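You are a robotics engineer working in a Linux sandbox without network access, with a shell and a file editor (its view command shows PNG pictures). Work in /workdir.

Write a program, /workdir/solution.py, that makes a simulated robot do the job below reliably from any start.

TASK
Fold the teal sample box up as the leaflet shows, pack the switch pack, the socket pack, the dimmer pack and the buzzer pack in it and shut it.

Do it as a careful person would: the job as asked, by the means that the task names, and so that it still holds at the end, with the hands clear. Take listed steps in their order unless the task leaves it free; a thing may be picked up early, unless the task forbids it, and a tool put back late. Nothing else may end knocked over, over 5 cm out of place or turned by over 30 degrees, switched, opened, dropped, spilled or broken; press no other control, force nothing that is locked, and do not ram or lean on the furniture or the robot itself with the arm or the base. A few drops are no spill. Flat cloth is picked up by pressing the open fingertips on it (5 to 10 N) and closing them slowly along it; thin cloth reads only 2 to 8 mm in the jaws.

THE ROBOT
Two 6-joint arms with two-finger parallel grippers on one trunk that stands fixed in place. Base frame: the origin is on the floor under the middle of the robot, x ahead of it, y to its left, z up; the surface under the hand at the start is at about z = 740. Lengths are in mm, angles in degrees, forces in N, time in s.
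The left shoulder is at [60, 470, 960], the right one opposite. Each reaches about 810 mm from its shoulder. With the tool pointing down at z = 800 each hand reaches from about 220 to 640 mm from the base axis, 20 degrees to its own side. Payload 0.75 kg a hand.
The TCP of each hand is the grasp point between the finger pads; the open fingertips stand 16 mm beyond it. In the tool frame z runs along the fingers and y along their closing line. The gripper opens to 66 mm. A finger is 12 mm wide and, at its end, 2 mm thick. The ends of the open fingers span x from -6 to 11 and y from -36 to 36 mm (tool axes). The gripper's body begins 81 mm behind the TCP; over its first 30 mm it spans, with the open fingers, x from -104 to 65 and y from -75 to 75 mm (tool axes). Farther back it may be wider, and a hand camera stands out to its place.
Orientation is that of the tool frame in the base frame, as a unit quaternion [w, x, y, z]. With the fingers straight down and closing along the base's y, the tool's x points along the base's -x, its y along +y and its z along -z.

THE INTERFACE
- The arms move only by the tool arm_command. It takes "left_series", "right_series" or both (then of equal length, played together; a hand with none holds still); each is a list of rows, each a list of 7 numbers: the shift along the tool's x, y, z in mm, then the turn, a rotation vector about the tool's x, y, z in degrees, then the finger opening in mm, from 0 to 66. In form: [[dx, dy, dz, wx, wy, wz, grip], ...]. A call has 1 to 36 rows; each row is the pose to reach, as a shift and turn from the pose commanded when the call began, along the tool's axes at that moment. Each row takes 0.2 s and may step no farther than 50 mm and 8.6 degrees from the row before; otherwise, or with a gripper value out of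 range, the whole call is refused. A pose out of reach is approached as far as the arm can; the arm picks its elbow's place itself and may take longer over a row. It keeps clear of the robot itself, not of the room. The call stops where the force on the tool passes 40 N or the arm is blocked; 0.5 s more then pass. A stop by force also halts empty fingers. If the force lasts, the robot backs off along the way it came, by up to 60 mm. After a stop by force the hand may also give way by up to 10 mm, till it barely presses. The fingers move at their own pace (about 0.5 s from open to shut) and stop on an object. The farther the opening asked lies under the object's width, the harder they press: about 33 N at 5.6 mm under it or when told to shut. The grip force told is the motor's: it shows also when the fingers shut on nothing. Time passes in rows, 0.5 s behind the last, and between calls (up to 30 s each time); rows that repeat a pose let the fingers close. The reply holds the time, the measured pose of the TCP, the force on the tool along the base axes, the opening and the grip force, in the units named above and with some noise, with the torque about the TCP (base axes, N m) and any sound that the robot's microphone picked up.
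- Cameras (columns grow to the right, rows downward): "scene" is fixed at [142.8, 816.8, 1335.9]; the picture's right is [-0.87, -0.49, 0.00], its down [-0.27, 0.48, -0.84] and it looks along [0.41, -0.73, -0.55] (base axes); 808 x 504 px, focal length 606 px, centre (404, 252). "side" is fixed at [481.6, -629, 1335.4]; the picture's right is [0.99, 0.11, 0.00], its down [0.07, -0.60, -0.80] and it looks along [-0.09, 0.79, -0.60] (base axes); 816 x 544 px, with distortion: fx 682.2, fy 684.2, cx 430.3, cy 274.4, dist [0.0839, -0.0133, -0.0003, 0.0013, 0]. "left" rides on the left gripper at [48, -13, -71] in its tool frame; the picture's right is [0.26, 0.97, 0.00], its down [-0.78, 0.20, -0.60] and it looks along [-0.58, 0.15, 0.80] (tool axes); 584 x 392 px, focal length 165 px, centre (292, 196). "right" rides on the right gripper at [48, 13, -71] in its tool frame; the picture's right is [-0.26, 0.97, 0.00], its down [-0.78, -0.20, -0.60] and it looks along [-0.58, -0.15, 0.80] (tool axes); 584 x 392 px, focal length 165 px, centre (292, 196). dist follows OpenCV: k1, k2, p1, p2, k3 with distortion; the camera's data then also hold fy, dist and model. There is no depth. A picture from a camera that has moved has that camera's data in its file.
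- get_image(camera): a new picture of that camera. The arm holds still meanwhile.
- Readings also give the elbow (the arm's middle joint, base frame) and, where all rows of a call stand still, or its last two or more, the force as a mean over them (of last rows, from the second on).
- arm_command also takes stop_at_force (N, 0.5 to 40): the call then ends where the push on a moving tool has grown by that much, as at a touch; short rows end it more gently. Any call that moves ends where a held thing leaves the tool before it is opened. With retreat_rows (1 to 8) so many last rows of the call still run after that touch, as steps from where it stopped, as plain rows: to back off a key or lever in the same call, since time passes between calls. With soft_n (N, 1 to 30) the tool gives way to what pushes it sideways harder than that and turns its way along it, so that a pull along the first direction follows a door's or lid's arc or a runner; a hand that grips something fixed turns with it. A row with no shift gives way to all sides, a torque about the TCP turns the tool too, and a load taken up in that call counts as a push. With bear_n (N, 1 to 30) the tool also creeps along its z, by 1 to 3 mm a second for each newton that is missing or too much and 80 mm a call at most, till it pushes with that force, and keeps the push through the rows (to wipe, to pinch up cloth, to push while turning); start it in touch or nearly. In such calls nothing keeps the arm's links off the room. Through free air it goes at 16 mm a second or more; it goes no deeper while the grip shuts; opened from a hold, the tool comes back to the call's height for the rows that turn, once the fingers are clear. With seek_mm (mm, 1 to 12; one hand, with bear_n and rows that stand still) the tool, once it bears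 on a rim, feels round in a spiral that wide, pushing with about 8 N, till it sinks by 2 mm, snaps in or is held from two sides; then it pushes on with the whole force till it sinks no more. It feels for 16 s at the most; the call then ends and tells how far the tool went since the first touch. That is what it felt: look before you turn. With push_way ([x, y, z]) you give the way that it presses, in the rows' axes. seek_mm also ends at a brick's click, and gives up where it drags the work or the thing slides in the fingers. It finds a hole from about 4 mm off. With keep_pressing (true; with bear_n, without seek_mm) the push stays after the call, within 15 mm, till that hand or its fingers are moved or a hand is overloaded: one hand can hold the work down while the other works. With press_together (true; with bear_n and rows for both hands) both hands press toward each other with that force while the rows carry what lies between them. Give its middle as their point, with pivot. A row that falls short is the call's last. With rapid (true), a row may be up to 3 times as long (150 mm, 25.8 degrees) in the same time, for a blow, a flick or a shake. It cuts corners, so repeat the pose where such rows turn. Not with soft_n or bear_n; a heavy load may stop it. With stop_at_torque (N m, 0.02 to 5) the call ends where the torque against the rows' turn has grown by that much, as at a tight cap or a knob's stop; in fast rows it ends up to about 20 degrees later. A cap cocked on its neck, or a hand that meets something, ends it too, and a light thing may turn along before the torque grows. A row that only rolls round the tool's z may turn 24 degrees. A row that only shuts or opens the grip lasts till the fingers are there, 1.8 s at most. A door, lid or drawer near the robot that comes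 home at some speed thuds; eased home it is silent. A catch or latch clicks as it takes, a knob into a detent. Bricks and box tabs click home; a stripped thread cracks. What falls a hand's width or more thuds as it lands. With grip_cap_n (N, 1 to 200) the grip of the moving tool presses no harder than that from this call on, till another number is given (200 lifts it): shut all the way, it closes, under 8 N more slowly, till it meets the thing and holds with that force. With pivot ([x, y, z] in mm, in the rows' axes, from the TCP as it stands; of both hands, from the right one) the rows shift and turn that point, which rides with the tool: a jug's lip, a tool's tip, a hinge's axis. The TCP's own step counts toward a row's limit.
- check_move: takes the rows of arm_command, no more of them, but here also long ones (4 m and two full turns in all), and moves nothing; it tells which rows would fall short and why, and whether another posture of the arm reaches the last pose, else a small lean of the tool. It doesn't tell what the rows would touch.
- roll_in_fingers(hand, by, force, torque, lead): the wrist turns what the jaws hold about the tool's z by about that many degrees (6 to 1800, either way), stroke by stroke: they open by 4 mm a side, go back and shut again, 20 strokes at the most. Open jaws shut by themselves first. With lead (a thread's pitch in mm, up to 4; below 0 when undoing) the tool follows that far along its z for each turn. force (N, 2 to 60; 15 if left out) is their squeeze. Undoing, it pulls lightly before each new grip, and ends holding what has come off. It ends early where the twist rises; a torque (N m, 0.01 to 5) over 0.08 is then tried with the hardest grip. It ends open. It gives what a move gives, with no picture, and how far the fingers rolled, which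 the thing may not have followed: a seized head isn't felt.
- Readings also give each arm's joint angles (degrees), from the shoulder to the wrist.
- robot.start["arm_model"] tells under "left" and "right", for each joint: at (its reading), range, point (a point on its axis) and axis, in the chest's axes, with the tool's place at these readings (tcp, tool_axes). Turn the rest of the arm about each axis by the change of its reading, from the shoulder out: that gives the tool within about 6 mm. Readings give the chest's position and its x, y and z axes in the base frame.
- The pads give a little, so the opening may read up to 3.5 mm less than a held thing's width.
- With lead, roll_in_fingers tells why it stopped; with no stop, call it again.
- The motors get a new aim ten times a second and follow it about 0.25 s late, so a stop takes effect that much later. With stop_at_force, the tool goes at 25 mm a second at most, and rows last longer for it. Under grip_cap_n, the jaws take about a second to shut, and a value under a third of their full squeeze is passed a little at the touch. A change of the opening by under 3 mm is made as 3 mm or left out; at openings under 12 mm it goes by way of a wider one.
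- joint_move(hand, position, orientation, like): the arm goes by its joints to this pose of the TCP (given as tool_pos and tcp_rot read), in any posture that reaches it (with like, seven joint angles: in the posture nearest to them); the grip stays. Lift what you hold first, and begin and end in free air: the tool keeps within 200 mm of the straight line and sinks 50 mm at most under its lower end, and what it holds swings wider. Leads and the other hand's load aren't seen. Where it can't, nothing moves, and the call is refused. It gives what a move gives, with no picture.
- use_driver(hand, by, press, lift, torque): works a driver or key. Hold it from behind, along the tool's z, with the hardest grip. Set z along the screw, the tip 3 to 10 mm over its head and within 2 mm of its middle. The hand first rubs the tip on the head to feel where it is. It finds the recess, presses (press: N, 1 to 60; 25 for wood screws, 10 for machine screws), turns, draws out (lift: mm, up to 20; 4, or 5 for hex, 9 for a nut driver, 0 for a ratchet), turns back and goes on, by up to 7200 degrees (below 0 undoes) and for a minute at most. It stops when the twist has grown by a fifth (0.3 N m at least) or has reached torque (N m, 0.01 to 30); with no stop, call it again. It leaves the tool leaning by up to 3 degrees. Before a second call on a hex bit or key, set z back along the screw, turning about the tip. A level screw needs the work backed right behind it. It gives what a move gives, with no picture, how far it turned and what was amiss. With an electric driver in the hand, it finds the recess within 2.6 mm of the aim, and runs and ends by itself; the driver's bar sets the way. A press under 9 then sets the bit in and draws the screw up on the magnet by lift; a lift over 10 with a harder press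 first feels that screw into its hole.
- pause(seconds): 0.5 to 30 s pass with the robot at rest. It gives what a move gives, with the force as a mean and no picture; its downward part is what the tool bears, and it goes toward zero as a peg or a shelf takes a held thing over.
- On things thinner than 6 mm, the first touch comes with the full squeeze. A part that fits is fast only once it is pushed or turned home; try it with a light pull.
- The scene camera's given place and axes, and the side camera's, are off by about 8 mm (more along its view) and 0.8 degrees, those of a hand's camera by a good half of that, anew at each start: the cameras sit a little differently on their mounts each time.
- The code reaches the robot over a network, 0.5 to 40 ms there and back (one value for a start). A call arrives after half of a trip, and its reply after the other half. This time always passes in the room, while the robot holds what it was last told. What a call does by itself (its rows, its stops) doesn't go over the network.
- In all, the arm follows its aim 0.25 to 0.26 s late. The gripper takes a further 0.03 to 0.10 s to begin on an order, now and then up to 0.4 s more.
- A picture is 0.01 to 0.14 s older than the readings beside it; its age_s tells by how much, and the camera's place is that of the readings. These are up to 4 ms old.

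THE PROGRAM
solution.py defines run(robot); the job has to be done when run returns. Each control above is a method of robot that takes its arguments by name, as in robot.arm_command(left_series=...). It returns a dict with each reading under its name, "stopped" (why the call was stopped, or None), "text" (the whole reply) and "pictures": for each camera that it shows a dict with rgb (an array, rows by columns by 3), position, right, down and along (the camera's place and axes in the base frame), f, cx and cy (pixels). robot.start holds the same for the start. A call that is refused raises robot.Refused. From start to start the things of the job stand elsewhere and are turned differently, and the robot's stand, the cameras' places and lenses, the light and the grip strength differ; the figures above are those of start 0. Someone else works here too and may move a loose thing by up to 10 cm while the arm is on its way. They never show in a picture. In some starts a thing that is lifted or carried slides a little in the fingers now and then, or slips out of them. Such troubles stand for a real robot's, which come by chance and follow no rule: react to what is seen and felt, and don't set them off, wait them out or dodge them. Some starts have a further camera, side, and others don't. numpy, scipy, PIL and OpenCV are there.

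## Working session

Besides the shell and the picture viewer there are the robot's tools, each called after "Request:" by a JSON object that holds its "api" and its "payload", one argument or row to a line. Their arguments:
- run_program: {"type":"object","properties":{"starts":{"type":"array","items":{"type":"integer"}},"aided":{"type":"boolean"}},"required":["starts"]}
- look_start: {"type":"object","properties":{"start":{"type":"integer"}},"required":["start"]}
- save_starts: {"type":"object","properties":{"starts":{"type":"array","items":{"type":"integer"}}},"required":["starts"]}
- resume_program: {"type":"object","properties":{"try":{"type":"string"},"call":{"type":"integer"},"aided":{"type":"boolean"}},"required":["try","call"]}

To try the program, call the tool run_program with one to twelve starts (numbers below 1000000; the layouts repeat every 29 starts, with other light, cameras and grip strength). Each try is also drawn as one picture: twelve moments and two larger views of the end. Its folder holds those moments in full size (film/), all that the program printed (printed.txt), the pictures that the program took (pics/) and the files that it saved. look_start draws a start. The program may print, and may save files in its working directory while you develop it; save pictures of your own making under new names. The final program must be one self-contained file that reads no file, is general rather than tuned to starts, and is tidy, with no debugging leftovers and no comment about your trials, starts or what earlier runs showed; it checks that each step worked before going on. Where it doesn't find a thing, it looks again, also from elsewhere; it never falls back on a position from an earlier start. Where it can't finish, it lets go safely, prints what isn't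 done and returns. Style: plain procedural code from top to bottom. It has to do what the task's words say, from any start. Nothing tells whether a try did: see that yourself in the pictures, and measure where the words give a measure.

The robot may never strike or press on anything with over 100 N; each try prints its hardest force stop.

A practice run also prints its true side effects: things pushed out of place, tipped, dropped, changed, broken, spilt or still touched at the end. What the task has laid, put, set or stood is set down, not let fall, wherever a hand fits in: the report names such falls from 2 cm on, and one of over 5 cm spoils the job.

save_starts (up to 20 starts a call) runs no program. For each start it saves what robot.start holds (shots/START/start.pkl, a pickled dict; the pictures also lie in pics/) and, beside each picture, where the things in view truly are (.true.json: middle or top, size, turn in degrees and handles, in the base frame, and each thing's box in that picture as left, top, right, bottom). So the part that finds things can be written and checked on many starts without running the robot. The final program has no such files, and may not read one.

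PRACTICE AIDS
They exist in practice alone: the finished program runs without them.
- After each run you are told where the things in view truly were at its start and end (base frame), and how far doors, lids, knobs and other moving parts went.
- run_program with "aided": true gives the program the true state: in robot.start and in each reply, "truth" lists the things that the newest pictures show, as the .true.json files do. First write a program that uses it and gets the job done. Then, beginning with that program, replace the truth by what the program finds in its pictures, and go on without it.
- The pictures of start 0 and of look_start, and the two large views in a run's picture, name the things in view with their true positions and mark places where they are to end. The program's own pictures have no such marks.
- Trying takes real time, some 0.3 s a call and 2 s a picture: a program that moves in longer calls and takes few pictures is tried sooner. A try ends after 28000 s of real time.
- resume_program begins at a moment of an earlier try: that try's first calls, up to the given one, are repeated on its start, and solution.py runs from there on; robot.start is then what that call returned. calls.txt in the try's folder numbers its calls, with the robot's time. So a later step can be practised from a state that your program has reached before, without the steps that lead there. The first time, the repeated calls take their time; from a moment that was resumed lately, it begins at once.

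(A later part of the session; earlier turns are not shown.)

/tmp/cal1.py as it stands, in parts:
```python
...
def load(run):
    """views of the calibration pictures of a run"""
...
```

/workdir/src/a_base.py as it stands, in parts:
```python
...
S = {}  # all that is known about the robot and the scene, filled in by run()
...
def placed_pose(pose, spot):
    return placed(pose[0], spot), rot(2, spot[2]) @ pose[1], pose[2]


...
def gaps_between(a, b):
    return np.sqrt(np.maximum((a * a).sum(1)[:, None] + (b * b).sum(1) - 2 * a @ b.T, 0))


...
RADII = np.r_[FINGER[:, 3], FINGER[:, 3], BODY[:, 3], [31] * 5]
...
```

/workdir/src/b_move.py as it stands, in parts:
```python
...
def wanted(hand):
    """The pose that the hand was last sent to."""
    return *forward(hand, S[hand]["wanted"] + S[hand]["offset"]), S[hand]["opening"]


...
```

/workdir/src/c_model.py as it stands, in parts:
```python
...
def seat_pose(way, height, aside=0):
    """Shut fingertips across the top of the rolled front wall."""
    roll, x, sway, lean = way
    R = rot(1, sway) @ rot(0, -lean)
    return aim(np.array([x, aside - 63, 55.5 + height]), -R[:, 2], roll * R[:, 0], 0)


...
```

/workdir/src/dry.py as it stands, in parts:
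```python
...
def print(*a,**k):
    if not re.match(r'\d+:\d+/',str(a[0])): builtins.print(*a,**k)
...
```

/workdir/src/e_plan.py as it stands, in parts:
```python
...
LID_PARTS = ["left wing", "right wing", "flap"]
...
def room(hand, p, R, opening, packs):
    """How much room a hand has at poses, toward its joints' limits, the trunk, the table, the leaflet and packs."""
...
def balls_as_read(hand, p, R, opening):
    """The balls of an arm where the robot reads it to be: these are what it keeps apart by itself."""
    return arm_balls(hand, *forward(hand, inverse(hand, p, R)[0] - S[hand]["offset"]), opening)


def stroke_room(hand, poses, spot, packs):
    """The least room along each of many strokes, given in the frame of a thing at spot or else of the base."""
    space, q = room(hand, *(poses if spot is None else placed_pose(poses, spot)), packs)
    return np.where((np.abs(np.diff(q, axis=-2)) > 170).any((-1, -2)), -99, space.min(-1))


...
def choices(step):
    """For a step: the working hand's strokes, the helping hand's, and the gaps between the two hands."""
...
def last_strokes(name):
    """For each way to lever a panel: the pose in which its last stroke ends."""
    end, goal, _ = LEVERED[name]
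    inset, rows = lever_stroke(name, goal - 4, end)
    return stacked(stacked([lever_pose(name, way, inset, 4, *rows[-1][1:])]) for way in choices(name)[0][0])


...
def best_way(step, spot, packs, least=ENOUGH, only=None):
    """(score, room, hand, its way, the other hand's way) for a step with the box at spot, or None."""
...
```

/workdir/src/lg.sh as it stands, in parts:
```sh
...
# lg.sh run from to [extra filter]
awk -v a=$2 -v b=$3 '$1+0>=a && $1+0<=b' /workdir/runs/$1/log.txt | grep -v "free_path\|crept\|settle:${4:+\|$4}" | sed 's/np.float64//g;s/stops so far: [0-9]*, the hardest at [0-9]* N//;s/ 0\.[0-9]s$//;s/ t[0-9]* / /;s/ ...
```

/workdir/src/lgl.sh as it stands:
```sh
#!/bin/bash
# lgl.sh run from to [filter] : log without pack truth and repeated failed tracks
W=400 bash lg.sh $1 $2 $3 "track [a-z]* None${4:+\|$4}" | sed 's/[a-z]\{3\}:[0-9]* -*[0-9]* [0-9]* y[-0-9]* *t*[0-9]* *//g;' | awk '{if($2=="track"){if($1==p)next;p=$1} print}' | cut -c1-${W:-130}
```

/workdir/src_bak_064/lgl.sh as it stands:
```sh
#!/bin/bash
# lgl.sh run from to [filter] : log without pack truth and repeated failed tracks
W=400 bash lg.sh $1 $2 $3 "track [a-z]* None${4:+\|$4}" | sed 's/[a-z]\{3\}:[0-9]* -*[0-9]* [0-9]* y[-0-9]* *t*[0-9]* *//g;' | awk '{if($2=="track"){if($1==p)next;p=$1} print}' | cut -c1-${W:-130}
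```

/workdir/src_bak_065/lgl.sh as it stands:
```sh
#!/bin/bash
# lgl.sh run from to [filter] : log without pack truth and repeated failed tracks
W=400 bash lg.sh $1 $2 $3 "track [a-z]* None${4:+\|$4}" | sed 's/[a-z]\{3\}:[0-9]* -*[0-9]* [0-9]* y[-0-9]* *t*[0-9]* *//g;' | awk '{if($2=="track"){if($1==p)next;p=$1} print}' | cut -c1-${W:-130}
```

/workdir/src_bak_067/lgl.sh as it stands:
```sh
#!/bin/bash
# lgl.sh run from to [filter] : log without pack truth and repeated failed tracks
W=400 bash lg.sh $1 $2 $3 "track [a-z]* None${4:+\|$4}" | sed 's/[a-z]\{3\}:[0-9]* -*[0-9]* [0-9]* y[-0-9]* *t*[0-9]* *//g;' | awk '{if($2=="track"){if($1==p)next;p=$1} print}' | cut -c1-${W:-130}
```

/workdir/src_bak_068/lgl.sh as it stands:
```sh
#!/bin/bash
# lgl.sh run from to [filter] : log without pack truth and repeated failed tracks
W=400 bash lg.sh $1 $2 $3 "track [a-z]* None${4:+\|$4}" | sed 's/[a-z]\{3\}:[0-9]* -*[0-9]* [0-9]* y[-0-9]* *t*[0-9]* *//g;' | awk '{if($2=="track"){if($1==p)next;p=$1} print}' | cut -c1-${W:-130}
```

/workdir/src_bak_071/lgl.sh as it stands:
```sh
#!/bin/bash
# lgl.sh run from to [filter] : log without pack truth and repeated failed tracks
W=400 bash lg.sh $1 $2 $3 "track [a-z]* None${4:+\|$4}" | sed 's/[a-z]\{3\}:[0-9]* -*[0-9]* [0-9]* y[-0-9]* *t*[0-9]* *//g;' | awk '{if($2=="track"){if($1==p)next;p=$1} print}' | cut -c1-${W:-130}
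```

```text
truly, at the start (base frame, mm): teal sample box middle [494.0, 318.0, 741.0], turned 178.0 degrees; switch pack middle [457.0, -37.0, 755.0], turned -46.0 degrees; teal sample box inside top [494.0, 316.0, 743.0], turned 178.0 degrees; socket pack middle [640.0, -75.0, 755.0], turned 27.0 degrees; dimmer pack middle [366.0, -108.0, 755.0], turned -159.0 degrees; buzzer pack middle [349.0, -202.0, 755.0], turned -120.0 degrees; teal sample box right back ear middle [382.0, 229.0, 741.0], turned to 0.0 degrees (shut 90.0, open 0.0); teal sample box right lid wing middle [388.0, 136.0, 741.0], turned to 0.0 degrees (shut 90.0, open 0.0); teal sample box back wall middle [490.0, 224.0, 741.0], turned to -0.0 degrees (shut 90.0, open 0.0); teal sample box right side middle [385.0, 322.0, 741.0], turned to -0.0 degrees (shut 90.0, open 0.0); teal sample box lid middle [487.0, 135.0, 741.0], turned to -0.0 degrees (shut 90.0, open 0.0); teal sample box lid flap middle [483.0, 50.0, 741.0], turned to 0.0 degrees (shut 90.0, open 0.0); teal sample box right front ear middle [389.0, 417.0, 741.0], turned to -0.0 degrees (shut 90.0, open 0.0); teal sample box left lid wing middle [585.0, 127.0, 741.0], turned to 0.0 degrees (shut 90.0, open 0.0); teal sample box left back ear middle [599.0, 219.0, 741.0], turned to 0.0 degrees (shut 90.0, open 0.0); teal sample box front wall middle [498.0, 412.0, 741.0], turned to -0.0 degrees (shut 90.0, open 0.0)
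truly, at the end (base frame, mm): teal sample box middle [436.0, 169.0, 741.0], turned 10.0 degrees; teal sample box inside top [436.0, 170.0, 743.0], turned 10.0 degrees; socket pack middle [401.0, 148.0, 758.0], turned 10.0 degrees; dimmer pack middle [471.0, 160.0, 758.0], turned -170.0 degrees; buzzer pack middle [397.0, 198.0, 758.0], turned 9.0 degrees; teal sample box left back ear middle [370.0, 224.0, 767.0], turned to 89.5 degrees (shut 90.0, open 0.0); teal sample box back wall middle [425.0, 237.0, 767.0], turned to 89.3 degrees (shut 90.0, open 0.0); teal sample box left lid wing middle [359.0, 159.0, 771.0], turned to 95.6 degrees (shut 90.0, open 0.0); teal sample box lid middle [436.0, 174.0, 790.0], turned to 92.3 degrees (shut 90.0, open 0.0); teal sample box left side middle [353.0, 155.0, 767.0], turned to 89.4 degrees (shut 90.0, open 0.0); teal sample box right back ear middle [481.0, 243.0, 767.0], turned to 89.5 degrees (shut 90.0, open 0.0); teal sample box wall top middle [447.0, 103.0, 792.0], turned to 88.2 degrees (shut 90.0, open 0.0); teal sample box right lid wing middle [512.0, 184.0, 771.0], turned to 96.1 degrees (shut 90.0, open 0.0); teal sample box left front ear middle [393.0, 94.0, 767.0], turned to 89.6 degrees (shut 90.0, open 0.0); teal sample box right side middle [520.0, 182.0, 767.0], turned to 89.4 degrees (shut 90.0, open 0.0); teal sample box lid flap middle [446.0, 111.0, 767.0], turned to 87.8 degrees (shut 90.0, open 0.0)
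truly, parts that move: teal sample box right back ear turns from 90 (shut) to 0 (open) degrees: 0 at the start, -11.1 to 158 on the way, 89.5 at the end; teal sample box right lid wing turns from 90 (shut) to 0 (open) degrees: 0 at the start, 0 to 172 on the way, 96.1 at the end; teal sample box back wall turns from 90 (shut) to 0 (open) degrees: -0 at the start, -3.6 to 90.6 on the way, 89.3 at the end; teal sample box right side turns from 90 (shut) to 0 (open) degrees: -0 at the start, -0 to 140.6 on the way, 89.4 at the end; teal sample box lid turns from 90 (shut) to 0 (open) degrees: -0 at the start, -0.3 to 92.3 on the way, 92.3 at the end; teal sample box lid flap turns from 90 (shut) to 0 (open) degrees: 0 at the start, 0 to 119.5 on the way, 87.8 at the end; teal sample box right front ear turns from 90 (shut) to 0 (open) degrees: -0 at the start, -11.1 to 155.2 on the way, 89.6 at the end; teal sample box left lid wing turns from 90 (shut) to 0 (open) degrees: 0 at the start, 0 to 172 on the way, 95.6 at the end
0:24/81s 1:206/311s 2:241/404s 3:267/466s 4:295/528s 5:311/562s 6:433/727s 7:462/777s 8:622/1001s 9:656/1046s 10:692/1099s 11:713/1131s 12:758/1190s 13:788/1241s cpu 92 LS=89 RS=89 LF=90 LB=90 RB=90 WT=88 BW=89 LID=92 LW=96 RW=96

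start 1054: the program ran to its end; ended at 1285 s after 798 calls; force stops 1, the hardest at 40 N; side effects: none; picture: runs/074_start1054/film.png
truly, at the start (base frame, mm): teal sample box middle [442.0, 204.0, 741.0], turned 2.0 degrees; switch pack middle [366.0, -226.0, 755.0], turned -60.0 degrees; teal sample box inside top [442.0, 205.0, 743.0], turned 2.0 degrees; socket pack middle [544.0, -164.0, 755.0], turned -43.0 degrees; dimmer pack middle [375.0, -101.0, 755.0], turned 14.0 degrees; buzzer pack middle [626.0, -232.0, 755.0], turned 63.0 degrees; teal sample box left front ear middle [336.0, 106.0, 741.0], turned to -0.0 degrees (shut 90.0, open 0.0); teal sample box wall top middle [446.0, 81.0, 741.0], turned to -0.0 degrees (shut 90.0, open 0.0); teal sample box front wall middle [445.0, 110.0, 741.0], turned to -0.0 degrees (shut 90.0, open 0.0); teal sample box inner wall middle [446.0, 53.0, 741.0], turned to -0.0 degrees (shut 90.0, open 0.0); teal sample box left side middle [333.0, 201.0, 741.0], turned to -0.0 degrees (shut 90.0, open 0.0); teal sample box left back ear middle [331.0, 295.0, 741.0], turned to 0.0 degrees (shut 90.0, open 0.0); teal sample box right front ear middle [554.0, 112.0, 741.0], turned to -0.0 degrees (shut 90.0, open 0.0); teal sample box back wall middle [440.0, 298.0, 741.0], turned to -0.0 degrees (shut 90.0, open 0.0); teal sample box right side middle [551.0, 207.0, 741.0], turned to -0.0 degrees (shut 90.0, open 0.0); teal sample box right back ear middle [549.0, 300.0, 741.0], turned to 0.0 degrees (shut 90.0, open 0.0)
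truly, at the end (base frame, mm): teal sample box middle [388.0, 114.0, 741.0], turned 0.0 degrees; switch pack middle [344.0, 87.0, 758.0], turned 4.0 degrees; teal sample box inside top [388.0, 115.0, 743.0], turned 0.0 degrees; socket pack middle [352.0, 150.0, 758.0], turned 0.0 degrees; dimmer pack middle [419.0, 95.0, 758.0], turned 0.0 degrees; buzzer pack middle [422.0, 150.0, 758.0], turned 180.0 degrees; teal sample box left back ear middle [333.0, 180.0, 767.0], turned to 89.6 degrees (shut 90.0, open 0.0); teal sample box back wall middle [389.0, 183.0, 767.0], turned to 90.0 degrees (shut 90.0, open 0.0); teal sample box right back ear middle [445.0, 179.0, 767.0], turned to 89.6 degrees (shut 90.0, open 0.0); teal sample box lid middle [388.0, 118.0, 790.0], turned to 91.8 degrees (shut 90.0, open 0.0); teal sample box left lid wing middle [310.0, 117.0, 771.0], turned to 94.6 degrees (shut 90.0, open 0.0); teal sample box left side middle [304.0, 114.0, 767.0], turned to 89.4 degrees (shut 90.0, open 0.0); teal sample box right lid wing middle [465.0, 116.0, 771.0], turned to 98.0 degrees (shut 90.0, open 0.0); teal sample box right side middle [473.0, 113.0, 767.0], turned to 89.4 degrees (shut 90.0, open 0.0); teal sample box wall top middle [388.0, 47.0, 792.0], turned to 88.4 degrees (shut 90.0, open 0.0); teal sample box left front ear middle [333.0, 48.0, 767.0], turned to 89.6 degrees (shut 90.0, open 0.0)
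truly, parts that move: teal sample box left front ear turns from 90 (shut) to 0 (open) degrees: -0 at the start, -11.7 to 147.7 on the way, 89.6 at the end; teal sample box wall top turns from 90 (shut) to 0 (open) degrees: -0 at the start, -0.2 to 90.1 on the way, 88.4 at the end; teal sample box front wall turns from 90 (shut) to 0 (open) degrees: -0 at the start, -8.8 to 90.6 on the way, 89.4 at the end; teal sample box inner wall turns from 90 (shut) to 0 (open) degrees: -0 at the start, -0 to 127.4 on the way, 90.7 at the end; teal sample box left side turns from 90 (shut) to 0 (open) degrees: -0 at the start, -0 to 140.6 on the way, 89.4 at the end; teal sample box left back ear turns from 90 (shut) to 0 (open) degrees: 0 at the start, -11.7 to 157.8 on the way, 89.6 at the end; teal sample box right front ear turns from 90 (shut) to 0 (open) degrees: -0 at the start, -14.1 to 147.4 on the way, 89.6 at the end; teal sample box back wall turns from 90 (shut) to 0 (open) degrees: -0 at the start, -1.1 to 90.5 on the way, 90 at the end
0:28/90s 1:195/317s 2:221/377s 3:248/440s 4:271/496s 5:281/525s 6:447/778s 7:483/836s 8:652/1077s 9:672/1103s 10:720/1162s 11:735/1181s 12:767/1228s 13:796/1278s cpu 85 LS=89 RS=89 LF=90 LB=90 RB=90 WT=88 BW=90 LID=92 LW=95 RW=98

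start 1055: the program ran to its end; ended at 1224 s after 765 calls; force stops 4, the hardest at 42 N; side effects: none; picture: runs/074_start1055/film.png
truly, at the start (base frame, mm): teal sample box middle [396.0, 187.0, 741.0], turned -44.0 degrees; switch pack middle [486.0, -136.0, 755.0], turned 10.0 degrees; teal sample box inside top [397.0, 188.0, 743.0], turned -44.0 degrees; socket pack middle [633.0, -119.0, 755.0], turned -146.0 degrees; dimmer pack middle [498.0, -38.0, 755.0], turned 129.0 degrees; buzzer pack middle [382.0, -122.0, 755.0], turned 162.0 degrees; teal sample box front wall middle [331.0, 118.0, 741.0], turned to -0.0 degrees (shut 90.0, open 0.0); teal sample box wall top middle [311.0, 98.0, 741.0], turned to -0.0 degrees (shut 90.0, open 0.0); teal sample box inner wall middle [292.0, 78.0, 741.0], turned to -0.0 degrees (shut 90.0, open 0.0); teal sample box left front ear middle [251.0, 193.0, 741.0], turned to -0.0 degrees (shut 90.0, open 0.0); teal sample box right front ear middle [409.0, 43.0, 741.0], turned to -0.0 degrees (shut 90.0, open 0.0); teal sample box left side middle [317.0, 262.0, 741.0], turned to -0.0 degrees (shut 90.0, open 0.0); teal sample box right side middle [475.0, 111.0, 741.0], turned to -0.0 degrees (shut 90.0, open 0.0); teal sample box back wall middle [461.0, 255.0, 741.0], turned to -0.0 degrees (shut 90.0, open 0.0); teal sample box left back ear middle [382.0, 330.0, 741.0], turned to 0.0 degrees (shut 90.0, open 0.0); teal sample box right back ear middle [539.0, 179.0, 741.0], turned to 0.0 degrees (shut 90.0, open 0.0)
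truly, at the end (base frame, mm): teal sample box middle [391.0, 105.0, 741.0], turned -4.0 degrees; switch pack middle [355.0, 83.0, 758.0], turned -4.0 degrees; teal sample box inside top [391.0, 106.0, 743.0], turned -4.0 degrees; socket pack middle [357.0, 143.0, 758.0], turned 175.0 degrees; dimmer pack middle [425.0, 140.0, 758.0], turned 176.0 degrees; buzzer pack middle [424.0, 88.0, 758.0], turned 175.0 degrees; teal sample box left back ear middle [340.0, 175.0, 767.0], turned to 89.6 degrees (shut 90.0, open 0.0); teal sample box back wall middle [396.0, 174.0, 767.0], turned to 89.9 degrees (shut 90.0, open 0.0); teal sample box left lid wing middle [313.0, 113.0, 770.0], turned to 92.3 degrees (shut 90.0, open 0.0); teal sample box lid middle [392.0, 110.0, 789.0], turned to 92.3 degrees (shut 90.0, open 0.0); teal sample box left side middle [307.0, 111.0, 767.0], turned to 89.4 degrees (shut 90.0, open 0.0); teal sample box right back ear middle [452.0, 166.0, 767.0], turned to 89.6 degrees (shut 90.0, open 0.0); teal sample box right lid wing middle [468.0, 102.0, 770.0], turned to 97.9 degrees (shut 90.0, open 0.0); teal sample box wall top middle [386.0, 39.0, 792.0], turned to 89.3 degrees (shut 90.0, open 0.0); teal sample box right side middle [475.0, 98.0, 767.0], turned to 89.4 degrees (shut 90.0, open 0.0); teal sample box left front ear middle [332.0, 43.0, 767.0], turned to 89.6 degrees (shut 90.0, open 0.0)
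truly, parts that move: teal sample box front wall turns from 90 (shut) to 0 (open) degrees: -0 at the start, -11.1 to 90.6 on the way, 89.4 at the end; teal sample box wall top turns from 90 (shut) to 0 (open) degrees: -0 at the start, -0.1 to 90.3 on the way, 89.3 at the end; teal sample box inner wall turns from 90 (shut) to 0 (open) degrees: -0 at the start, -0 to 126.4 on the way, 89.9 at the end; teal sample box left front ear turns from 90 (shut) to 0 (open) degrees: -0 at the start, -12.6 to 151.8 on the way, 89.6 at the end; teal sample box right front ear turns from 90 (shut) to 0 (open) degrees: -0 at the start, -15.3 to 150.3 on the way, 89.6 at the end; teal sample box left side turns from 90 (shut) to 0 (open) degrees: -0 at the start, -0 to 140.7 on the way, 89.4 at the end; teal sample box right side turns from 90 (shut) to 0 (open) degrees: -0 at the start, -0 to 142.1 on the way, 89.4 at the end; teal sample box back wall turns from 90 (shut) to 0 (open) degrees: -0 at the start, -1.2 to 90.6 on the way, 89.9 at the end
0:28/87s 1:221/358s 2:237/396s 3:262/452s 4:279/498s 5:296/544s 6:422/725s 7:455/779s 8:606/1002s 9:624/1025s 10:672/1084s 11:704/1127s 12:736/1168s 13:763/1216s cpu 91 LS=89 RS=89 LF=90 LB=90 RB=90 WT=89 BW=90 LID=92 LW=92 RW=98

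start 1069: the program ran to its end; ended at 771 s after 459 calls; force stops 2, the hardest at 40 N; side effects: none; picture: runs/074_start1069/film.png
truly, at the start (base frame, mm): teal sample box middle [345.0, 157.0, 741.0], turned 48.0 degrees; switch pack middle [575.0, -242.0, 755.0], turned -52.0 degrees; teal sample box inside top [344.0, 158.0, 743.0], turned 48.0 degrees; socket pack middle [451.0, -154.0, 755.0], turned 45.0 degrees; dimmer pack middle [622.0, -74.0, 755.0], turned -81.0 degrees; buzzer pack middle [622.0, 56.0, 755.0], turned 130.0 degrees; teal sample box left side middle [272.0, 76.0, 741.0], turned to -0.0 degrees (shut 90.0, open 0.0); teal sample box back wall middle [275.0, 220.0, 741.0], turned to -0.0 degrees (shut 90.0, open 0.0); teal sample box front wall middle [415.0, 94.0, 741.0], turned to -0.0 degrees (shut 90.0, open 0.0); teal sample box left back ear middle [203.0, 139.0, 741.0], turned to 0.0 degrees (shut 90.0, open 0.0); teal sample box left front ear middle [343.0, 13.0, 741.0], turned to -0.0 degrees (shut 90.0, open 0.0); teal sample box wall top middle [436.0, 75.0, 741.0], turned to -0.0 degrees (shut 90.0, open 0.0); teal sample box right side middle [418.0, 239.0, 741.0], turned to -0.0 degrees (shut 90.0, open 0.0); teal sample box inner wall middle [457.0, 57.0, 741.0], turned to -0.0 degrees (shut 90.0, open 0.0); teal sample box right back ear middle [348.0, 301.0, 741.0], turned to 0.0 degrees (shut 90.0, open 0.0); teal sample box right front ear middle [489.0, 175.0, 741.0], turned to -0.0 degrees (shut 90.0, open 0.0)
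truly, at the end (base frame, mm): teal sample box middle [371.0, -6.0, 742.0], turned 19.0 degrees; switch pack middle [575.0, -242.0, 755.0], turned -52.0 degrees; teal sample box inside top [370.0, -5.0, 743.0], turned 19.0 degrees; socket pack middle [645.0, -180.0, 755.0], turned -30.0 degrees; dimmer pack middle [622.0, -74.0, 755.0], turned -81.0 degrees; buzzer pack middle [622.0, 56.0, 755.0], turned 130.0 degrees; teal sample box wall top middle [393.0, -69.0, 792.0], turned to 89.9 degrees (shut 90.0, open 0.0); teal sample box left front ear middle [341.0, -87.0, 767.0], turned to 89.6 degrees (shut 90.0, open 0.0); teal sample box right front ear middle [444.0, -50.0, 767.0], turned to 89.6 degrees (shut 90.0, open 0.0); teal sample box front wall middle [394.0, -72.0, 767.0], turned to 89.4 degrees (shut 90.0, open 0.0); teal sample box inner wall middle [391.0, -65.0, 767.0], turned to 89.3 degrees (shut 90.0, open 0.0); teal sample box left side middle [291.0, -34.0, 767.0], turned to 89.4 degrees (shut 90.0, open 0.0); teal sample box right side middle [450.0, 22.0, 767.0], turned to 89.4 degrees (shut 90.0, open 0.0); teal sample box left back ear middle [295.0, 38.0, 767.0], turned to 87.6 degrees (shut 90.0, open 0.0); teal sample box right back ear middle [402.0, 76.0, 767.0], turned to 86.9 degrees (shut 90.0, open 0.0); teal sample box back wall middle [340.0, 83.0, 742.0], turned to -0.0 degrees (shut 90.0, open 0.0)
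truly, parts that move: teal sample box left side turns from 90 (shut) to 0 (open) degrees: -0 at the start, -0 to 142.4 on the way, 89.4 at the end; teal sample box back wall turns from 90 (shut) to 0 (open) degrees: -0 at the start, -0.9 to 1.5 on the way, -0 at the end; teal sample box front wall turns from 90 (shut) to 0 (open) degrees: -0 at the start, -5.5 to 91 on the way, 89.4 at the end; teal sample box left back ear turns from 90 (shut) to 0 (open) degrees: 0 at the start, -16 to 157.3 on the way, 87.6 at the end; teal sample box left front ear turns from 90 (shut) to 0 (open) degrees: -0 at the start, -16.1 to 153.8 on the way, 89.6 at the end; teal sample box wall top turns from 90 (shut) to 0 (open) degrees: -0 at the start, -0.2 to 90.5 on the way, 89.9 at the end; teal sample box right side turns from 90 (shut) to 0 (open) degrees: -0 at the start, -0 to 140.3 on the way, 89.4 at the end; teal sample box inner wall turns from 90 (shut) to 0 (open) degrees: -0 at the start, -0 to 128.5 on the way, 89.3 at the end
0:28/98s 1:221/355s 2:261/433s 3:273/463s 4:297/516s 5:315/562s Stopped: the left hand has no free way. Not done: roll the front wall over; fold the back wall up; fold the lid's wings and flap; put the switch pack in; put the socket pack in; put the dimmer pack in; put the buzzer pack in; shut the lid.
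The hands stay above the table: the left hand has no free way.
cpu 70 LS=89 RS=89 LF=90 RF=90 LB=88 RB=87 FW=89 WT=90 IW=89 BW=-0
```

```bash
cd /workdir/src; grep -n "better_spot\|plan_for\|STEP" /workdir/runs/074_start1048/log.txt | sed 's/np.float64//g' | tail -22 | cut -c1-170; W=150 bash lgl.sh 074_start1048 440 600 'settle\|crept\|free_path\|lever' | tail -50
```

```text
333:243 t416  plan_for left back ear ('left', (1, 0), ((0, -158, 3.0), 0, 20, 90)) 0.0s
353:259 t450 STEP 5 turn the right back ear in
354:259 t450  plan_for right back ear ('left', (1, 0), ((0, -158, 3.0), 0, 20, 90)) 0.0s
367:269 t478  plan_for right back ear ('left', (1, 0), ((0, -158, 3.0), 0, 20, 90)) 0.0s
376:277 t496 STEP 6 roll the front wall over
380:279 t503  plan_for inner wall ('left', (1, 0), None) 0.0s
396:293 t520  plan_for inner wall ('left', (1, 0), None) 0.0s
409:306 t536  plan_for inner wall ('left', (1, 0), None) 0.0s
423:319 t553  plan_for inner wall ('left', (1, 0), None) 0.0s
435:329 t568  plan_for roll ('right', (1, 22, 10), ((-25, 5, 3.0), 105, 17, 0)) 0.0s
456:343 t591  plan_for roll ('right', (1, 22, 10), ((-25, 5, 3.0), 105, 17, 0)) 0.0s
467:351 t604  plan_for roll ('right', (1, 22, 10), ((-25, 5, 3.0), 105, 17, 0)) 0.0s
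503:385 t648 STEP 7 fold the back wall up
521:399 t670  plan_for tip up ('left', (1, 0, 0), None) 0.0s
537:408 t689 STEP 8 fold the lid's wings and flap
538:408 t689  plan_for left wing ('left', (1, 0), None) 0.0s
558:422 t710  plan_for left wing ('left', (1, 0), None) 0.0s
572:433 t726  plan_for left wing ('left', (1, 0), None) 0.0s
590:448 t747  plan_for left wing ('left', (1, 0), None) 0.0s
606:461 t766  plan_for right wing ('left', (1, 0), None) 0.0s
623:472 t788  plan_for right wing ('left', (1, 0), None) 0.0s
644:490 t809  plan_for right wing ('left', (1, 0), None) 0.0s
448 track left d[-0.5 -0.0 -0.1] at 378.1 101.7 -29.0 n123 s0.79 LW=72/72~0.4
448 plan_for left wing ('left', (1, 0), None)
461 track left d[0.7 -1.1 -1.3] at 378.9 100.7 -30.3 n154 s0.83 LW=95/96~0.3
461 plan_for right wing ('left', (1, 0), None)
462 travel:1542 l +[58 197 88] -[124 197 87] e2.8 w66.1 F26
463 track left d[1.3 -0.9 0.0] at 380.1 99.8 -30.3 n95 s0.92 
472 track left d[-1.0 0.8 -0.1] at 379.2 100.6 -30.4 n96 s0.94 RW=28/28~0.9
472 plan_for right wing ('left', (1, 0), None)
490 track left d[-1.3 0.2 0.4] at 377.9 100.8 -30.0 n93 s0.87 RW=53/53~0.5
490 plan_for right wing ('left', (1, 0), None)
506 track left d[-4.9 -2.7 3.4] at 373.0 98.1 -26.6 n94 s0.97 RW=57/58~0.5
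507 hands_clear:2516 l +[47 198 149] -[113 194 146] e8.4 w66.1 F10
508 travel:1542 l +[-190 211 235] -[-160 152 234] e2.5 w66.1 F12
```

```bash
cd /workdir/src; W=190 bash lgl.sh 074_start1069 436 600 'settle\|crept' | tail -44; grep "better_spot\|plan_for roll" /workdir/runs/074_start1069/log.txt | sed 's/np.float64//g' | cut -c1-170
```

```text
436 bear:351 r +[44 -51 33] -[44 -71 33] e4.9 w20.7 F23 | WT=22 
437 squeeze_shut:2189 r +[44 -61 27] -[44 -71 27] e1.5 w9.9 F18 | LS=87 RS=87 WT=50 IW=124 
438 squeeze_shut:2192 r +[41 -59 13] -[41 -74 13] e10.8 w15.3 F8 | IW=123 
439 squeeze_shut:2189 r +[40 -63 12] -[40 -71 12] e12.1 w8.2 F26 | WT=59 IW=121 
440 seat_tabs:2210 r +[40 -63 12] -[40 -71 12] e0.2 w8.5 F12
441 let_up:1578 l +[-28 11 89] -[-28 11 89] e11.3 w0.0 F20 | 371 -5 y19 z2 t0 WT=60 
442 travel:1542 l +[-38 -23 89] -[-38 -23 89] e0.0 w0.0 F18 | IW=120 left hand out of reach, approached as far as the arm can: row 11 (row 11: the arm would me STOP None
443 back_off:1562 l +[-38 -24 89] -[-38 -24 89] e0.0 w0.0 F17 | left hand out of reach, approached as far as the arm can: row 1 (row 1: the arm would meet STOP None
444 travel:1542 l +[-42 -31 80] -[-42 -31 80] e0.0 w0.0 F18 | left hand out of reach, approached as far as the arm can: row 3 (row 3: the arm would meet STOP None
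445 back_off:1562 l +[-42 -31 80] -[-42 -31 80] e0.0 w0.0 F17 | left hand out of reach, approached as far as the arm can: row 1 (row 1: the arm would meet STOP None
446 travel:1542 l +[-60 -64 74] -[-60 -64 74] e11.1 w0.0 F21
447 seat_tabs:2218 l +[-60 -64 76] -[-60 -64 76] e0.0 w0.0 F21 | left hand out of reach, approached as far as the arm can: row 1 (row 1: the arm would meet STOP None
448 press_top:2198 l +[-60 -66 55] -[-60 -66 55] e3.4 w0.0 F12 | 371 -6 y19 z4 t2 
449 press_top:2200 l +[-60 -66 55] -[-60 -66 55] e3.4 w0.0 F22 | WT=61 IW=118 
450 press_top:2200 l +[-60 -66 55] -[-60 -66 55] e3.3 w0.0 F31 | 371 -6 y19 z3 t2 
451 press_top:2200 l +[-60 -65 55] -[-60 -65 55] e2.9 w0.0 F35 | 371 -6 y19 z3 t1 WT=64 IW=116 
452 seat_tabs:2224 r +[40 -64 10] -[40 -72 10] e1.3 w8.8 F11 | 371 -6 y19 z2 t0 LS=89 RS=89 WT=76 IW=104 
453 seat_tabs:2224 r +[40 -64 10] -[40 -72 10] e1.3 w8.8 F3 | WT=81 IW=100 heard: click, click 
454 seat_tabs:2225 r +[40 -60 10] -[40 -76 10] e1.1 w16.0 F3 | WT=88 IW=93 
455 seat_tabs:2226 l +[-60 -63 52] -[-60 -63 52] e0.8 w0.0 F32 | WT=90 IW=90 
456 seat_tabs:2227 l +[-60 -64 57] -[-60 -64 57] e9.6 w0.0 F8
457 seat_tabs:2230 l +[-60 -65 66] -[-60 -65 66] e0.0 w0.0 F10 | left hand out of reach, approached as far as the arm can: row 1 (row 1: the arm would meet STOP None
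458 hands_clear:2516 l +[-54 -65 70] -[-65 -65 67] e0.0 w11.9 F20 | left hand out of reach, approached as far as the arm can: row 1 (row 1: the arm would meet STOP None
459 hands_clear:2516 r +[41 -56 84] -[41 -84 85] e6.2 w27.9 F22
221 t355  better_spot (['socket pack'], [array([365., -20.,  15.])]) 5.7s
367 t640  plan_for roll ('right', (1, 44, 0), ((-25, 15, 3.0), 120, 17, 0)) 0.0s
385 t676  plan_for roll ('right', (1, 44, 0), ((-25, 15, 3.0), 120, 17, 0)) 0.0s
395 t690  plan_for roll ('right', (1, 44, 0), ((-25, 15, 3.0), 120, 17, 0)) 0.0s
```

```bash
cd /workdir/src; grep -n "^44[2-7]\|^45[78]" /workdir/runs/074_start1069/calls.txt | cut -c1-260; grep -rhao "the arm would meet[^)]*" /workdir/runs/074_start1069/*.txt | sort | uniq -c; ls /workdir/runs/074_start1069/film; cat > /tmp/q.py <<'EOF'
import sys,time,pickle,glob
exec(''.join(open(f).read()+'\n\n' for f in sorted(glob.glob('/workdir/src/[a-h]_*.py'))))
np.set_printoptions(precision=0,suppress=True,linewidth=200)
n,s=pickle.load(open('/workdir/runs/074_start1048/state_8.pkl','rb'));S.update(s);print(S['box'],S['leaflet'])
for spot in (S['box'],[378,101,-30],[373,98,-26.6]):
    for st in LID_PARTS+['tip down']:
        w=best_way(st,np.array(spot,float),(),-30);print(spot,st,w and w[1:4])
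    wk=choices('right wing')[0]
    print(stroke_room('left',wk[1],np.array(spot,float),()),stroke_room('left',last_strokes('right wing'),np.array(spot,float),()))
    print(room('left',*placed_pose([x[0] for x in wk[1]],np.array(spot,float)),()))
n,s=pickle.load(open('/workdir/runs/074_start1069/state_seat_tabs1.pkl','rb'));S.update(s);print(S['box'],S['plan'])
h=best_way("seat", S["box"], (), -3, ('right',S['plan'][2][1]));print(h)
for ht in (0,8,30,40):
    a=placed_pose(seat_pose(h[4],ht),S['box']);b=wanted('right')
    g=gaps_between(balls_as_read('left',*a),balls_as_read('right',*b))-RADII[:,None]-RADII
    print(ht,g.min(),np.unravel_index(g.argmin(),g.shape),room('left',*a,()))
EOF
python3 /tmp/q.py; sed -n 128,137p a_base.py
```

```text
442:442 749.7 s arm_command
443:443 750.4 s arm_command
444:444 751.5 s arm_command
445:445 752.2 s arm_command
446:446 755.0 s arm_command
447:447 755.7 s arm_command
457:457 767.5 s arm_command
458:458 768.9 s arm_command
      6 the arm would meet STOP None
00_0s.png
01_46s.png
02_79s.png
03_121s.png
04_158s.png
05_197s.png
06_260s.png
07_321s.png
08_409s.png
09_514s.png
10_640s.png
11_771s.png
[380. 102. -29.] [624. 298.  -3.]
[380. 102. -29.] left wing (np.float64(35.245711745340685), 'left', (1, 0))
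[380. 102. -29.] right wing (np.float64(6.351078629346532), 'left', (1, 0))
[380. 102. -29.] flap (np.float64(44.86547700387132), 'left', (-1, 0))
[380. 102. -29.] tip down (np.float64(47.129525329786844), 'left', (1, 0, 0))
[  6. -99.] [63. 63.]
(array([44., 21., 46.,  6., 11.]), array([[ 25.,  48.,  58.,   0.,  74.,  86.],
       [ 25.,  56.,  57.,  -0.,  69.,  87.],
       [ 25.,  41.,  88.,   3.,  31.,  84.],
       [ 24.,  36., 109., 149.,   6., -62.],
       [ 24.,  34., 108.,  17.,   8.,  69.]]))
[378, 101, -30] left wing (np.float64(34.5359644644447), 'left', (1, 0))
[378, 101, -30] right wing (np.float64(6.405029103262418), 'left', (1, 0))
[378, 101, -30] flap (np.float64(44.86547700387132), 'left', (-1, 0))
[378, 101, -30] tip down (np.float64(47.58303880105814), 'left', (1, 0, 0))
[  6. -99.] [63. 63.]
(array([43., 21., 46.,  6., 12.]), array([[ 26.,  49.,  57.,   0.,  74.,  86.],
       [ 26.,  57.,  56.,  -0.,  69.,  86.],
       [ 25.,  41.,  88.,   3.,  31.,  83.],
       [ 24.,  36., 108., 142.,   6., -57.],
       [ 24.,  34., 108.,  19.,   9.,  66.]]))
[373, 98, -26.6] left wing (np.float64(39.48238804669381), 'left', (1, 0))
[373, 98, -26.6] right wing None
[373, 98, -26.6] flap (np.float64(44.86547700387132), 'left', (-1, 0))
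[373, 98, -26.6] tip down (np.float64(46.47654255318716), 'left', (1, 0, 0))
[-99. -99.] [61. 61.]
(array([50., 32., 51.,  3.,  6.]), array([[ 26.,  45.,  64.,   0.,  71.,  89.],
       [ 26.,  53.,  63.,  -0.,  66.,  89.],
       [ 26.,  39.,  92.,   1.,  29.,  88.],
       [ 25.,  34., 112., 174.,   7., -85.],
       [ 25.,  32., 112.,   6.,   6.,  83.]]))
[367.  -5.  19.] ('roll', array([369., -13.,  16.]), ('right', (1, 44, 0), ((-25, 15, 3.0), 120, 17, 0)))
(np.float64(11.651742574077687), np.float64(19.401742574077687), 'right', (1, 44, 0), (1, -60, -14, 24))
0 16.341136984061407 (np.int64(3), np.int64(13)) (np.float64(34.50830098779475), array([ 68.,  47.,  70., -18.,  40.,   5.]))
8 17.459621016717037 (np.int64(3), np.int64(13)) (np.float64(40.51617722904096), array([ 68.,  46.,  70., -18.,  41.,   5.]))
30 2.9647758913164495 (np.int64(14), np.int64(21)) (np.float64(51.98865112139316), array([ 68.,  44.,  69., -17.,  43.,   4.]))
40 -4.0253468881472685 (np.int64(14), np.int64(21)) (np.float64(53.665958027160855), array([ 68.,  43.,  68., -16.,  44.,   3.]))
JOINT_LOW = np.array([-175, -104, 2, -175, -105, -175.0])
JOINT_HIGH = np.array([175, 70, 178, 175, 126, 175.0])
TIP = np.array([3.8, 0, 16])  # the middle of the fingertips' edge in the tool frame
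DOWN = np.diag([-1.0, 1, -1])
# Balls (x, y, z, radius) that cover one finger and the gripper's body with its cameras, in the tool frame.
FINGER = np.array([[3, 2, 8, 7], [1, 7, -12, 13], [0, 13, -34, 20], [0, 17, -58, 26]], float)
BODY = np.array([[0, y, -90, 23] for y in (-60, -30, 0, 30, 60)] + [
    [50, 0, -84, 24], [-90, 0, -120, 34], [-55, 0, -125, 27], [-10, 0, -120, 33], [0, 0, -160, 37], [0, 0, -200, 35]])
RADII = np.r_[FINGER[:, 3], FINGER[:, 3], BODY[:, 3], [31] * 5]
CHEST = (200, 835)  # front and top of the trunk's plate
```

View /workdir/runs/074_start1069/film.png

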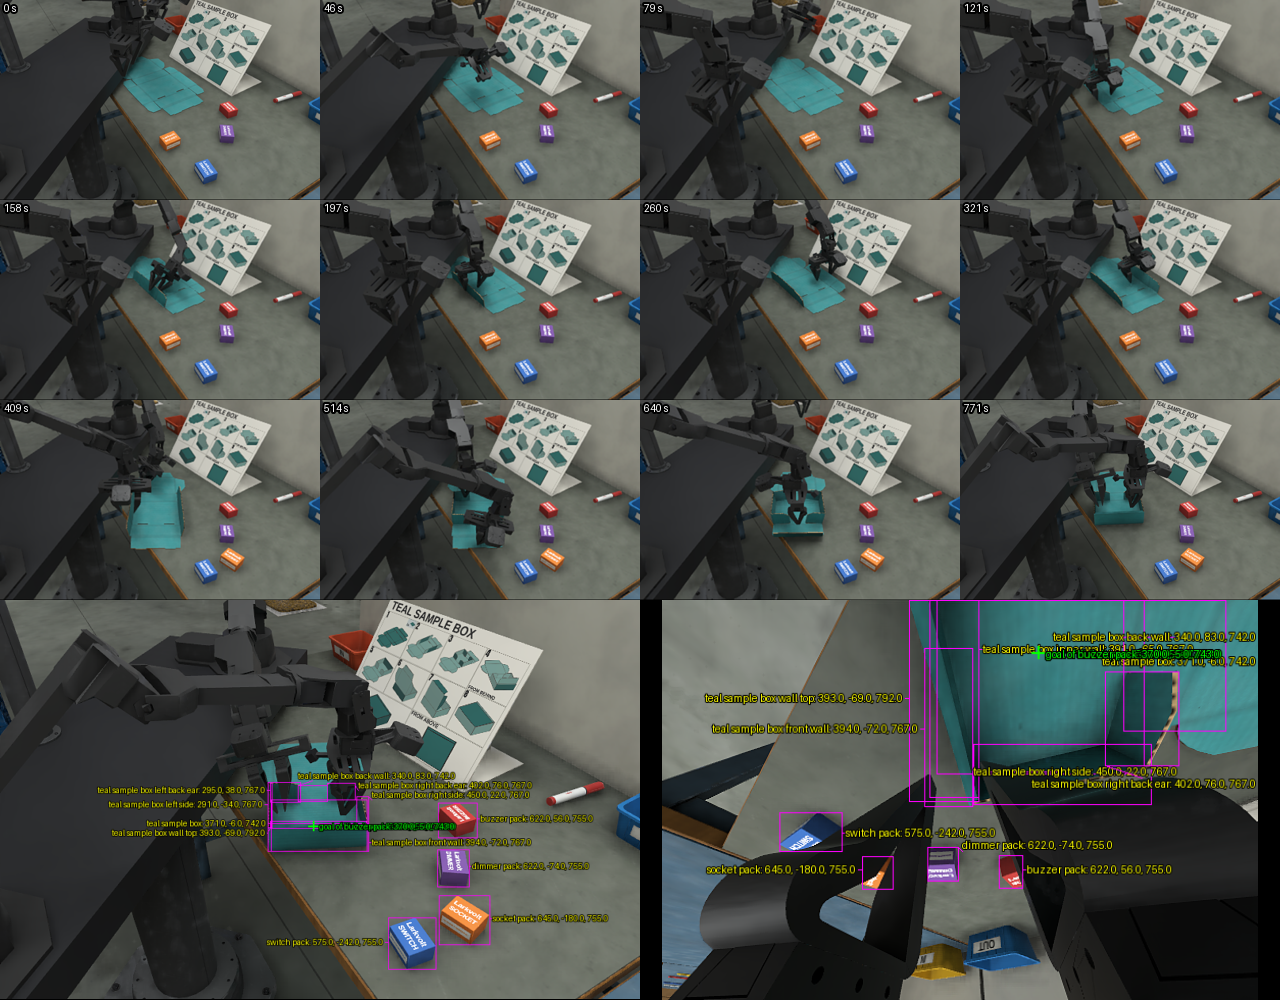

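```bash
cd /workdir/src; W=170 bash lgl.sh 074_start1048 472 506 'settle\|crept\|free_path' | tail -32; sed -n '/^def inverse/,/^def jacobian/p' a_base.py; sed -n '/^def lever_stroke/,/^def ear_pose/p' c_model.py; grep -n "^LEVERED" -A4 c_model.py
```

```text
472 track left d[-1.0 0.8 -0.1] at 379.2 100.6 -30.4 n96 s0.94 RW=28/28~0.9
472 plan_for right wing ('left', (1, 0), None)
473 lever:2051 l +[53 195 29] -[119 195 28] e7.1 w66.1 F7
477 lever:2054 l +[56 197 11] -[123 197 11] e1.2 w66.1 F7
478 lever:2057 l +[54 197 7] -[120 197 6] e0.5 w66.1 F26
479 lever:2059 l +[52 197 3] -[118 197 2] e2.7 w66.1 F23
480 lever:2060 l +[52 197 3] -[118 197 3] e2.0 w65.7 F16
481 lever:2065 l +[52 197 3] -[114 197 3] e1.5 w61.9 F29
482 lever:2073 l +[53 197 3] -[81 196 24] e0.0 w35.0 F13 | RW=105 left hand out of reach, approached as far as the arm can: row 17 (row 17: the arm can't ta STOP None
483 lever:2082 l +[53 197 4] -[86 197 29] e0.0 w41.8 F14 | RW=95 left hand out of reach, approached as far as the arm can: row 2 (row 2: the arm can't take STOP None
484 lever:2084 l +[49 197 4] -[81 198 28] e8.2 w40.3 F10 | 379 109 y-31 z40 t34 RW=99 
485 lever:2084 l +[42 197 3] -[92 198 42] e0.0 w63.1 F5 | 379 109 y-31 z40 t33 RW=53 left hand out of reach, approached as far as the arm can: row 1 (row 1: the arm can't
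486 lever:2084 l +[38 197 4] -[90 199 41] e7.5 w63.8 F13 | 379 109 y-31 z39 t33 
487 lever:2084 l +[36 197 4] -[87 198 41] e0.0 w63.5 F2 | left hand out of reach, approached as far as the arm can: row 1 (row 1: the arm can't take STOP None
488 lever:2084 l +[34 196 8] -[86 197 45] e3.5 w64.2 F13 | 379 109 y-30 z39 t33 
489 lever:2084 l +[55 197 90] -[119 197 90] e0.5 w64.2 F8
490 track left d[-1.3 0.2 0.4] at 377.9 100.8 -30.0 n93 s0.87 RW=53/53~0.5
490 plan_for right wing ('left', (1, 0), None)
491 lever:2051 l +[48 198 48] -[112 198 48] e1.0 w64.2 F7
492 lever:2054 l +[48 197 26] -[112 197 26] e1.1 w64.2 F7
493 lever:2057 l +[42 196 6] -[106 196 6] e1.6 w64.2 F8
497 lever:2059 l +[41 197 3] -[105 197 2] e2.7 w64.2 F17
498 lever:2060 l +[41 197 3] -[105 197 2] e2.0 w64.2 F21
499 lever:2065 l +[40 198 2] -[96 198 2] e4.2 w55.5 F20 | RW=62 
500 lever:2073 l +[40 198 3] -[73 197 26] e0.0 w39.9 F18 | 379 109 y-30 z40 t33 RW=112 left hand out of reach, approached as far as the arm can: row 13 (row 13: the arm c
501 lever:2082 l +[40 197 3] -[78 197 30] e0.0 w46.4 F12 | 379 109 y-30 z39 t33 RW=103 left hand out of reach, approached as far as the arm can: row 1 (row 1: the arm can
502 lever:2084 l +[35 198 3] -[74 198 30] e8.1 w47.5 F14 | 378 109 y-30 z39 t33 RW=106 
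503 lever:2084 l +[28 198 3] -[82 198 41] e0.0 w65.4 F8 | 377 110 y-30 z39 t33 RW=86 left hand out of reach, approached as far as the arm can: row 1 (row 1: the arm can't
504 lever:2084 l +[24 198 4] -[79 198 41] e7.9 w66.1 F13 | RW=89 
505 lever:2084 l +[35 197 77] -[101 197 74] e15.9 w66.1 F9 | 373 106 y-27 z39 t33 RW=58 
506 track left d[-4.9 -2.7 3.4] at 373.0 98.1 -26.6 n94 s0.97 RW=57/58~0.5
def inverse(hand, p, R):
    """Joint angles for any array of tool poses, the wrist's distance from the shoulder, and the elbow's place."""
    s = SIDE[hand]
    d = p - WRIST * R[..., 2] - SHOULDER[hand]
    azimuth, out, stretch = atan(d[..., 1], d[..., 0]), norm(d[..., :2]), norm(d)
    upper = np.hypot(UPPER, CRANK)
    spread = np.arccos(np.clip((upper ** 2 + stretch ** 2 - FORE ** 2) / (2 * upper * stretch), -1, 1))
    rise = atan(d[..., 2], out) + np.degrees(spread)
    lift = 90 - rise - atan(CRANK, UPPER)
    dip = -atan(d[..., 2] - upper * sin(rise), out - upper * cos(rise))
    M = np.swapaxes(rot(2, azimuth) @ rot(1, dip), -1, -2) @ R @ rot(1, -90)
    q = np.stack([-s * azimuth, lift, dip - lift + 90, -s * atan(M[..., 1, 0], -M[..., 2, 0]),
                  np.degrees(np.arccos(np.clip(M[..., 0, 0], -1, 1))), -s * atan(M[..., 0, 1], M[..., 0, 2])], -1)
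    elbow = SHOULDER[hand] + upper * np.stack([cos(rise) * cos(azimuth), cos(rise) * sin(azimuth), sin(rise)], -1)
    return q, stretch, elbow


def jacobian(hand, q, at=np.zeros(3)):
def lever_stroke(name, start, end, short=0, steepest=40):
    """The inset and the rows (panel angle, tilt, opening) that fold a panel as far as one grip can."""
    length = LENGTH[name]
    inset = min((62.4 if start < 12 else 61) - length * cos(start) - sin(start) * (1.5 - .114 * length), length + 4)
    if name == "inner wall":  # pinning the narrow wall top at first keeps its crease from taking the bend
        inset = min(inset, 4.5 if start < 12 else 36)
    inset -= short
    along, tilt, bite, rows = np.linspace(1, length, 50), -133 / (length + inset) * (start < 8), None, []
    for angle in np.arange(start, end + 1):
        x = along * cos(angle) + 1.5 * sin(angle) + inset
        z = along * sin(angle) - 1.5 * cos(angle) - (1 if angle < 12 else 1.5)
        if bite is None:
            bite = max(0, z[-1] * cos(tilt) - x[-1] * sin(tilt))
        elif angle - tilt < 60:
            tilt = atan(z[-1], x[-1]) - np.degrees(np.arcsin(bite / np.hypot(x[-1], z[-1])))
        else:
            tilt += np.clip(min(steepest, atan(z[33], x[33])) - tilt, -2, 1)
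        depth, across = z * cos(tilt) - x * sin(tilt), x * cos(tilt) + z * sin(tilt)
        rows.append((angle, tilt, (across - .114 * depth)[depth >= min(0, depth.max())].max() - 1))
        if tilt > 41 or (inset < length and across[-1] < 18):
            break
    return inset, rows


def press_pose(way, height=0):
    """Shut fingertips on a point, with the hand leaning toward an azimuth."""
    point, azimuth, lean, roll = way
    R = rot(2, azimuth) @ rot(1, lean) @ DOWN @ rot(2, roll)
    return on_corner(aim(np.add(point, height * EZ), R[:, 2], R[:, 1], 0))


def ear_pose(name, way, angle, opening=0, height=0):
110:LEVERED = {"left side": (136, 81, 72), "right side": (136, 81, 72), "inner wall": (112, 50, 42),
111-           "left wing": (172, 94, 90), "right wing": (172, 94, 90), "flap": (110, 56, 50)}
112-
113-
114-def lever_pose(name, way, inset, height, tilt, opening, squeeze=0):
```

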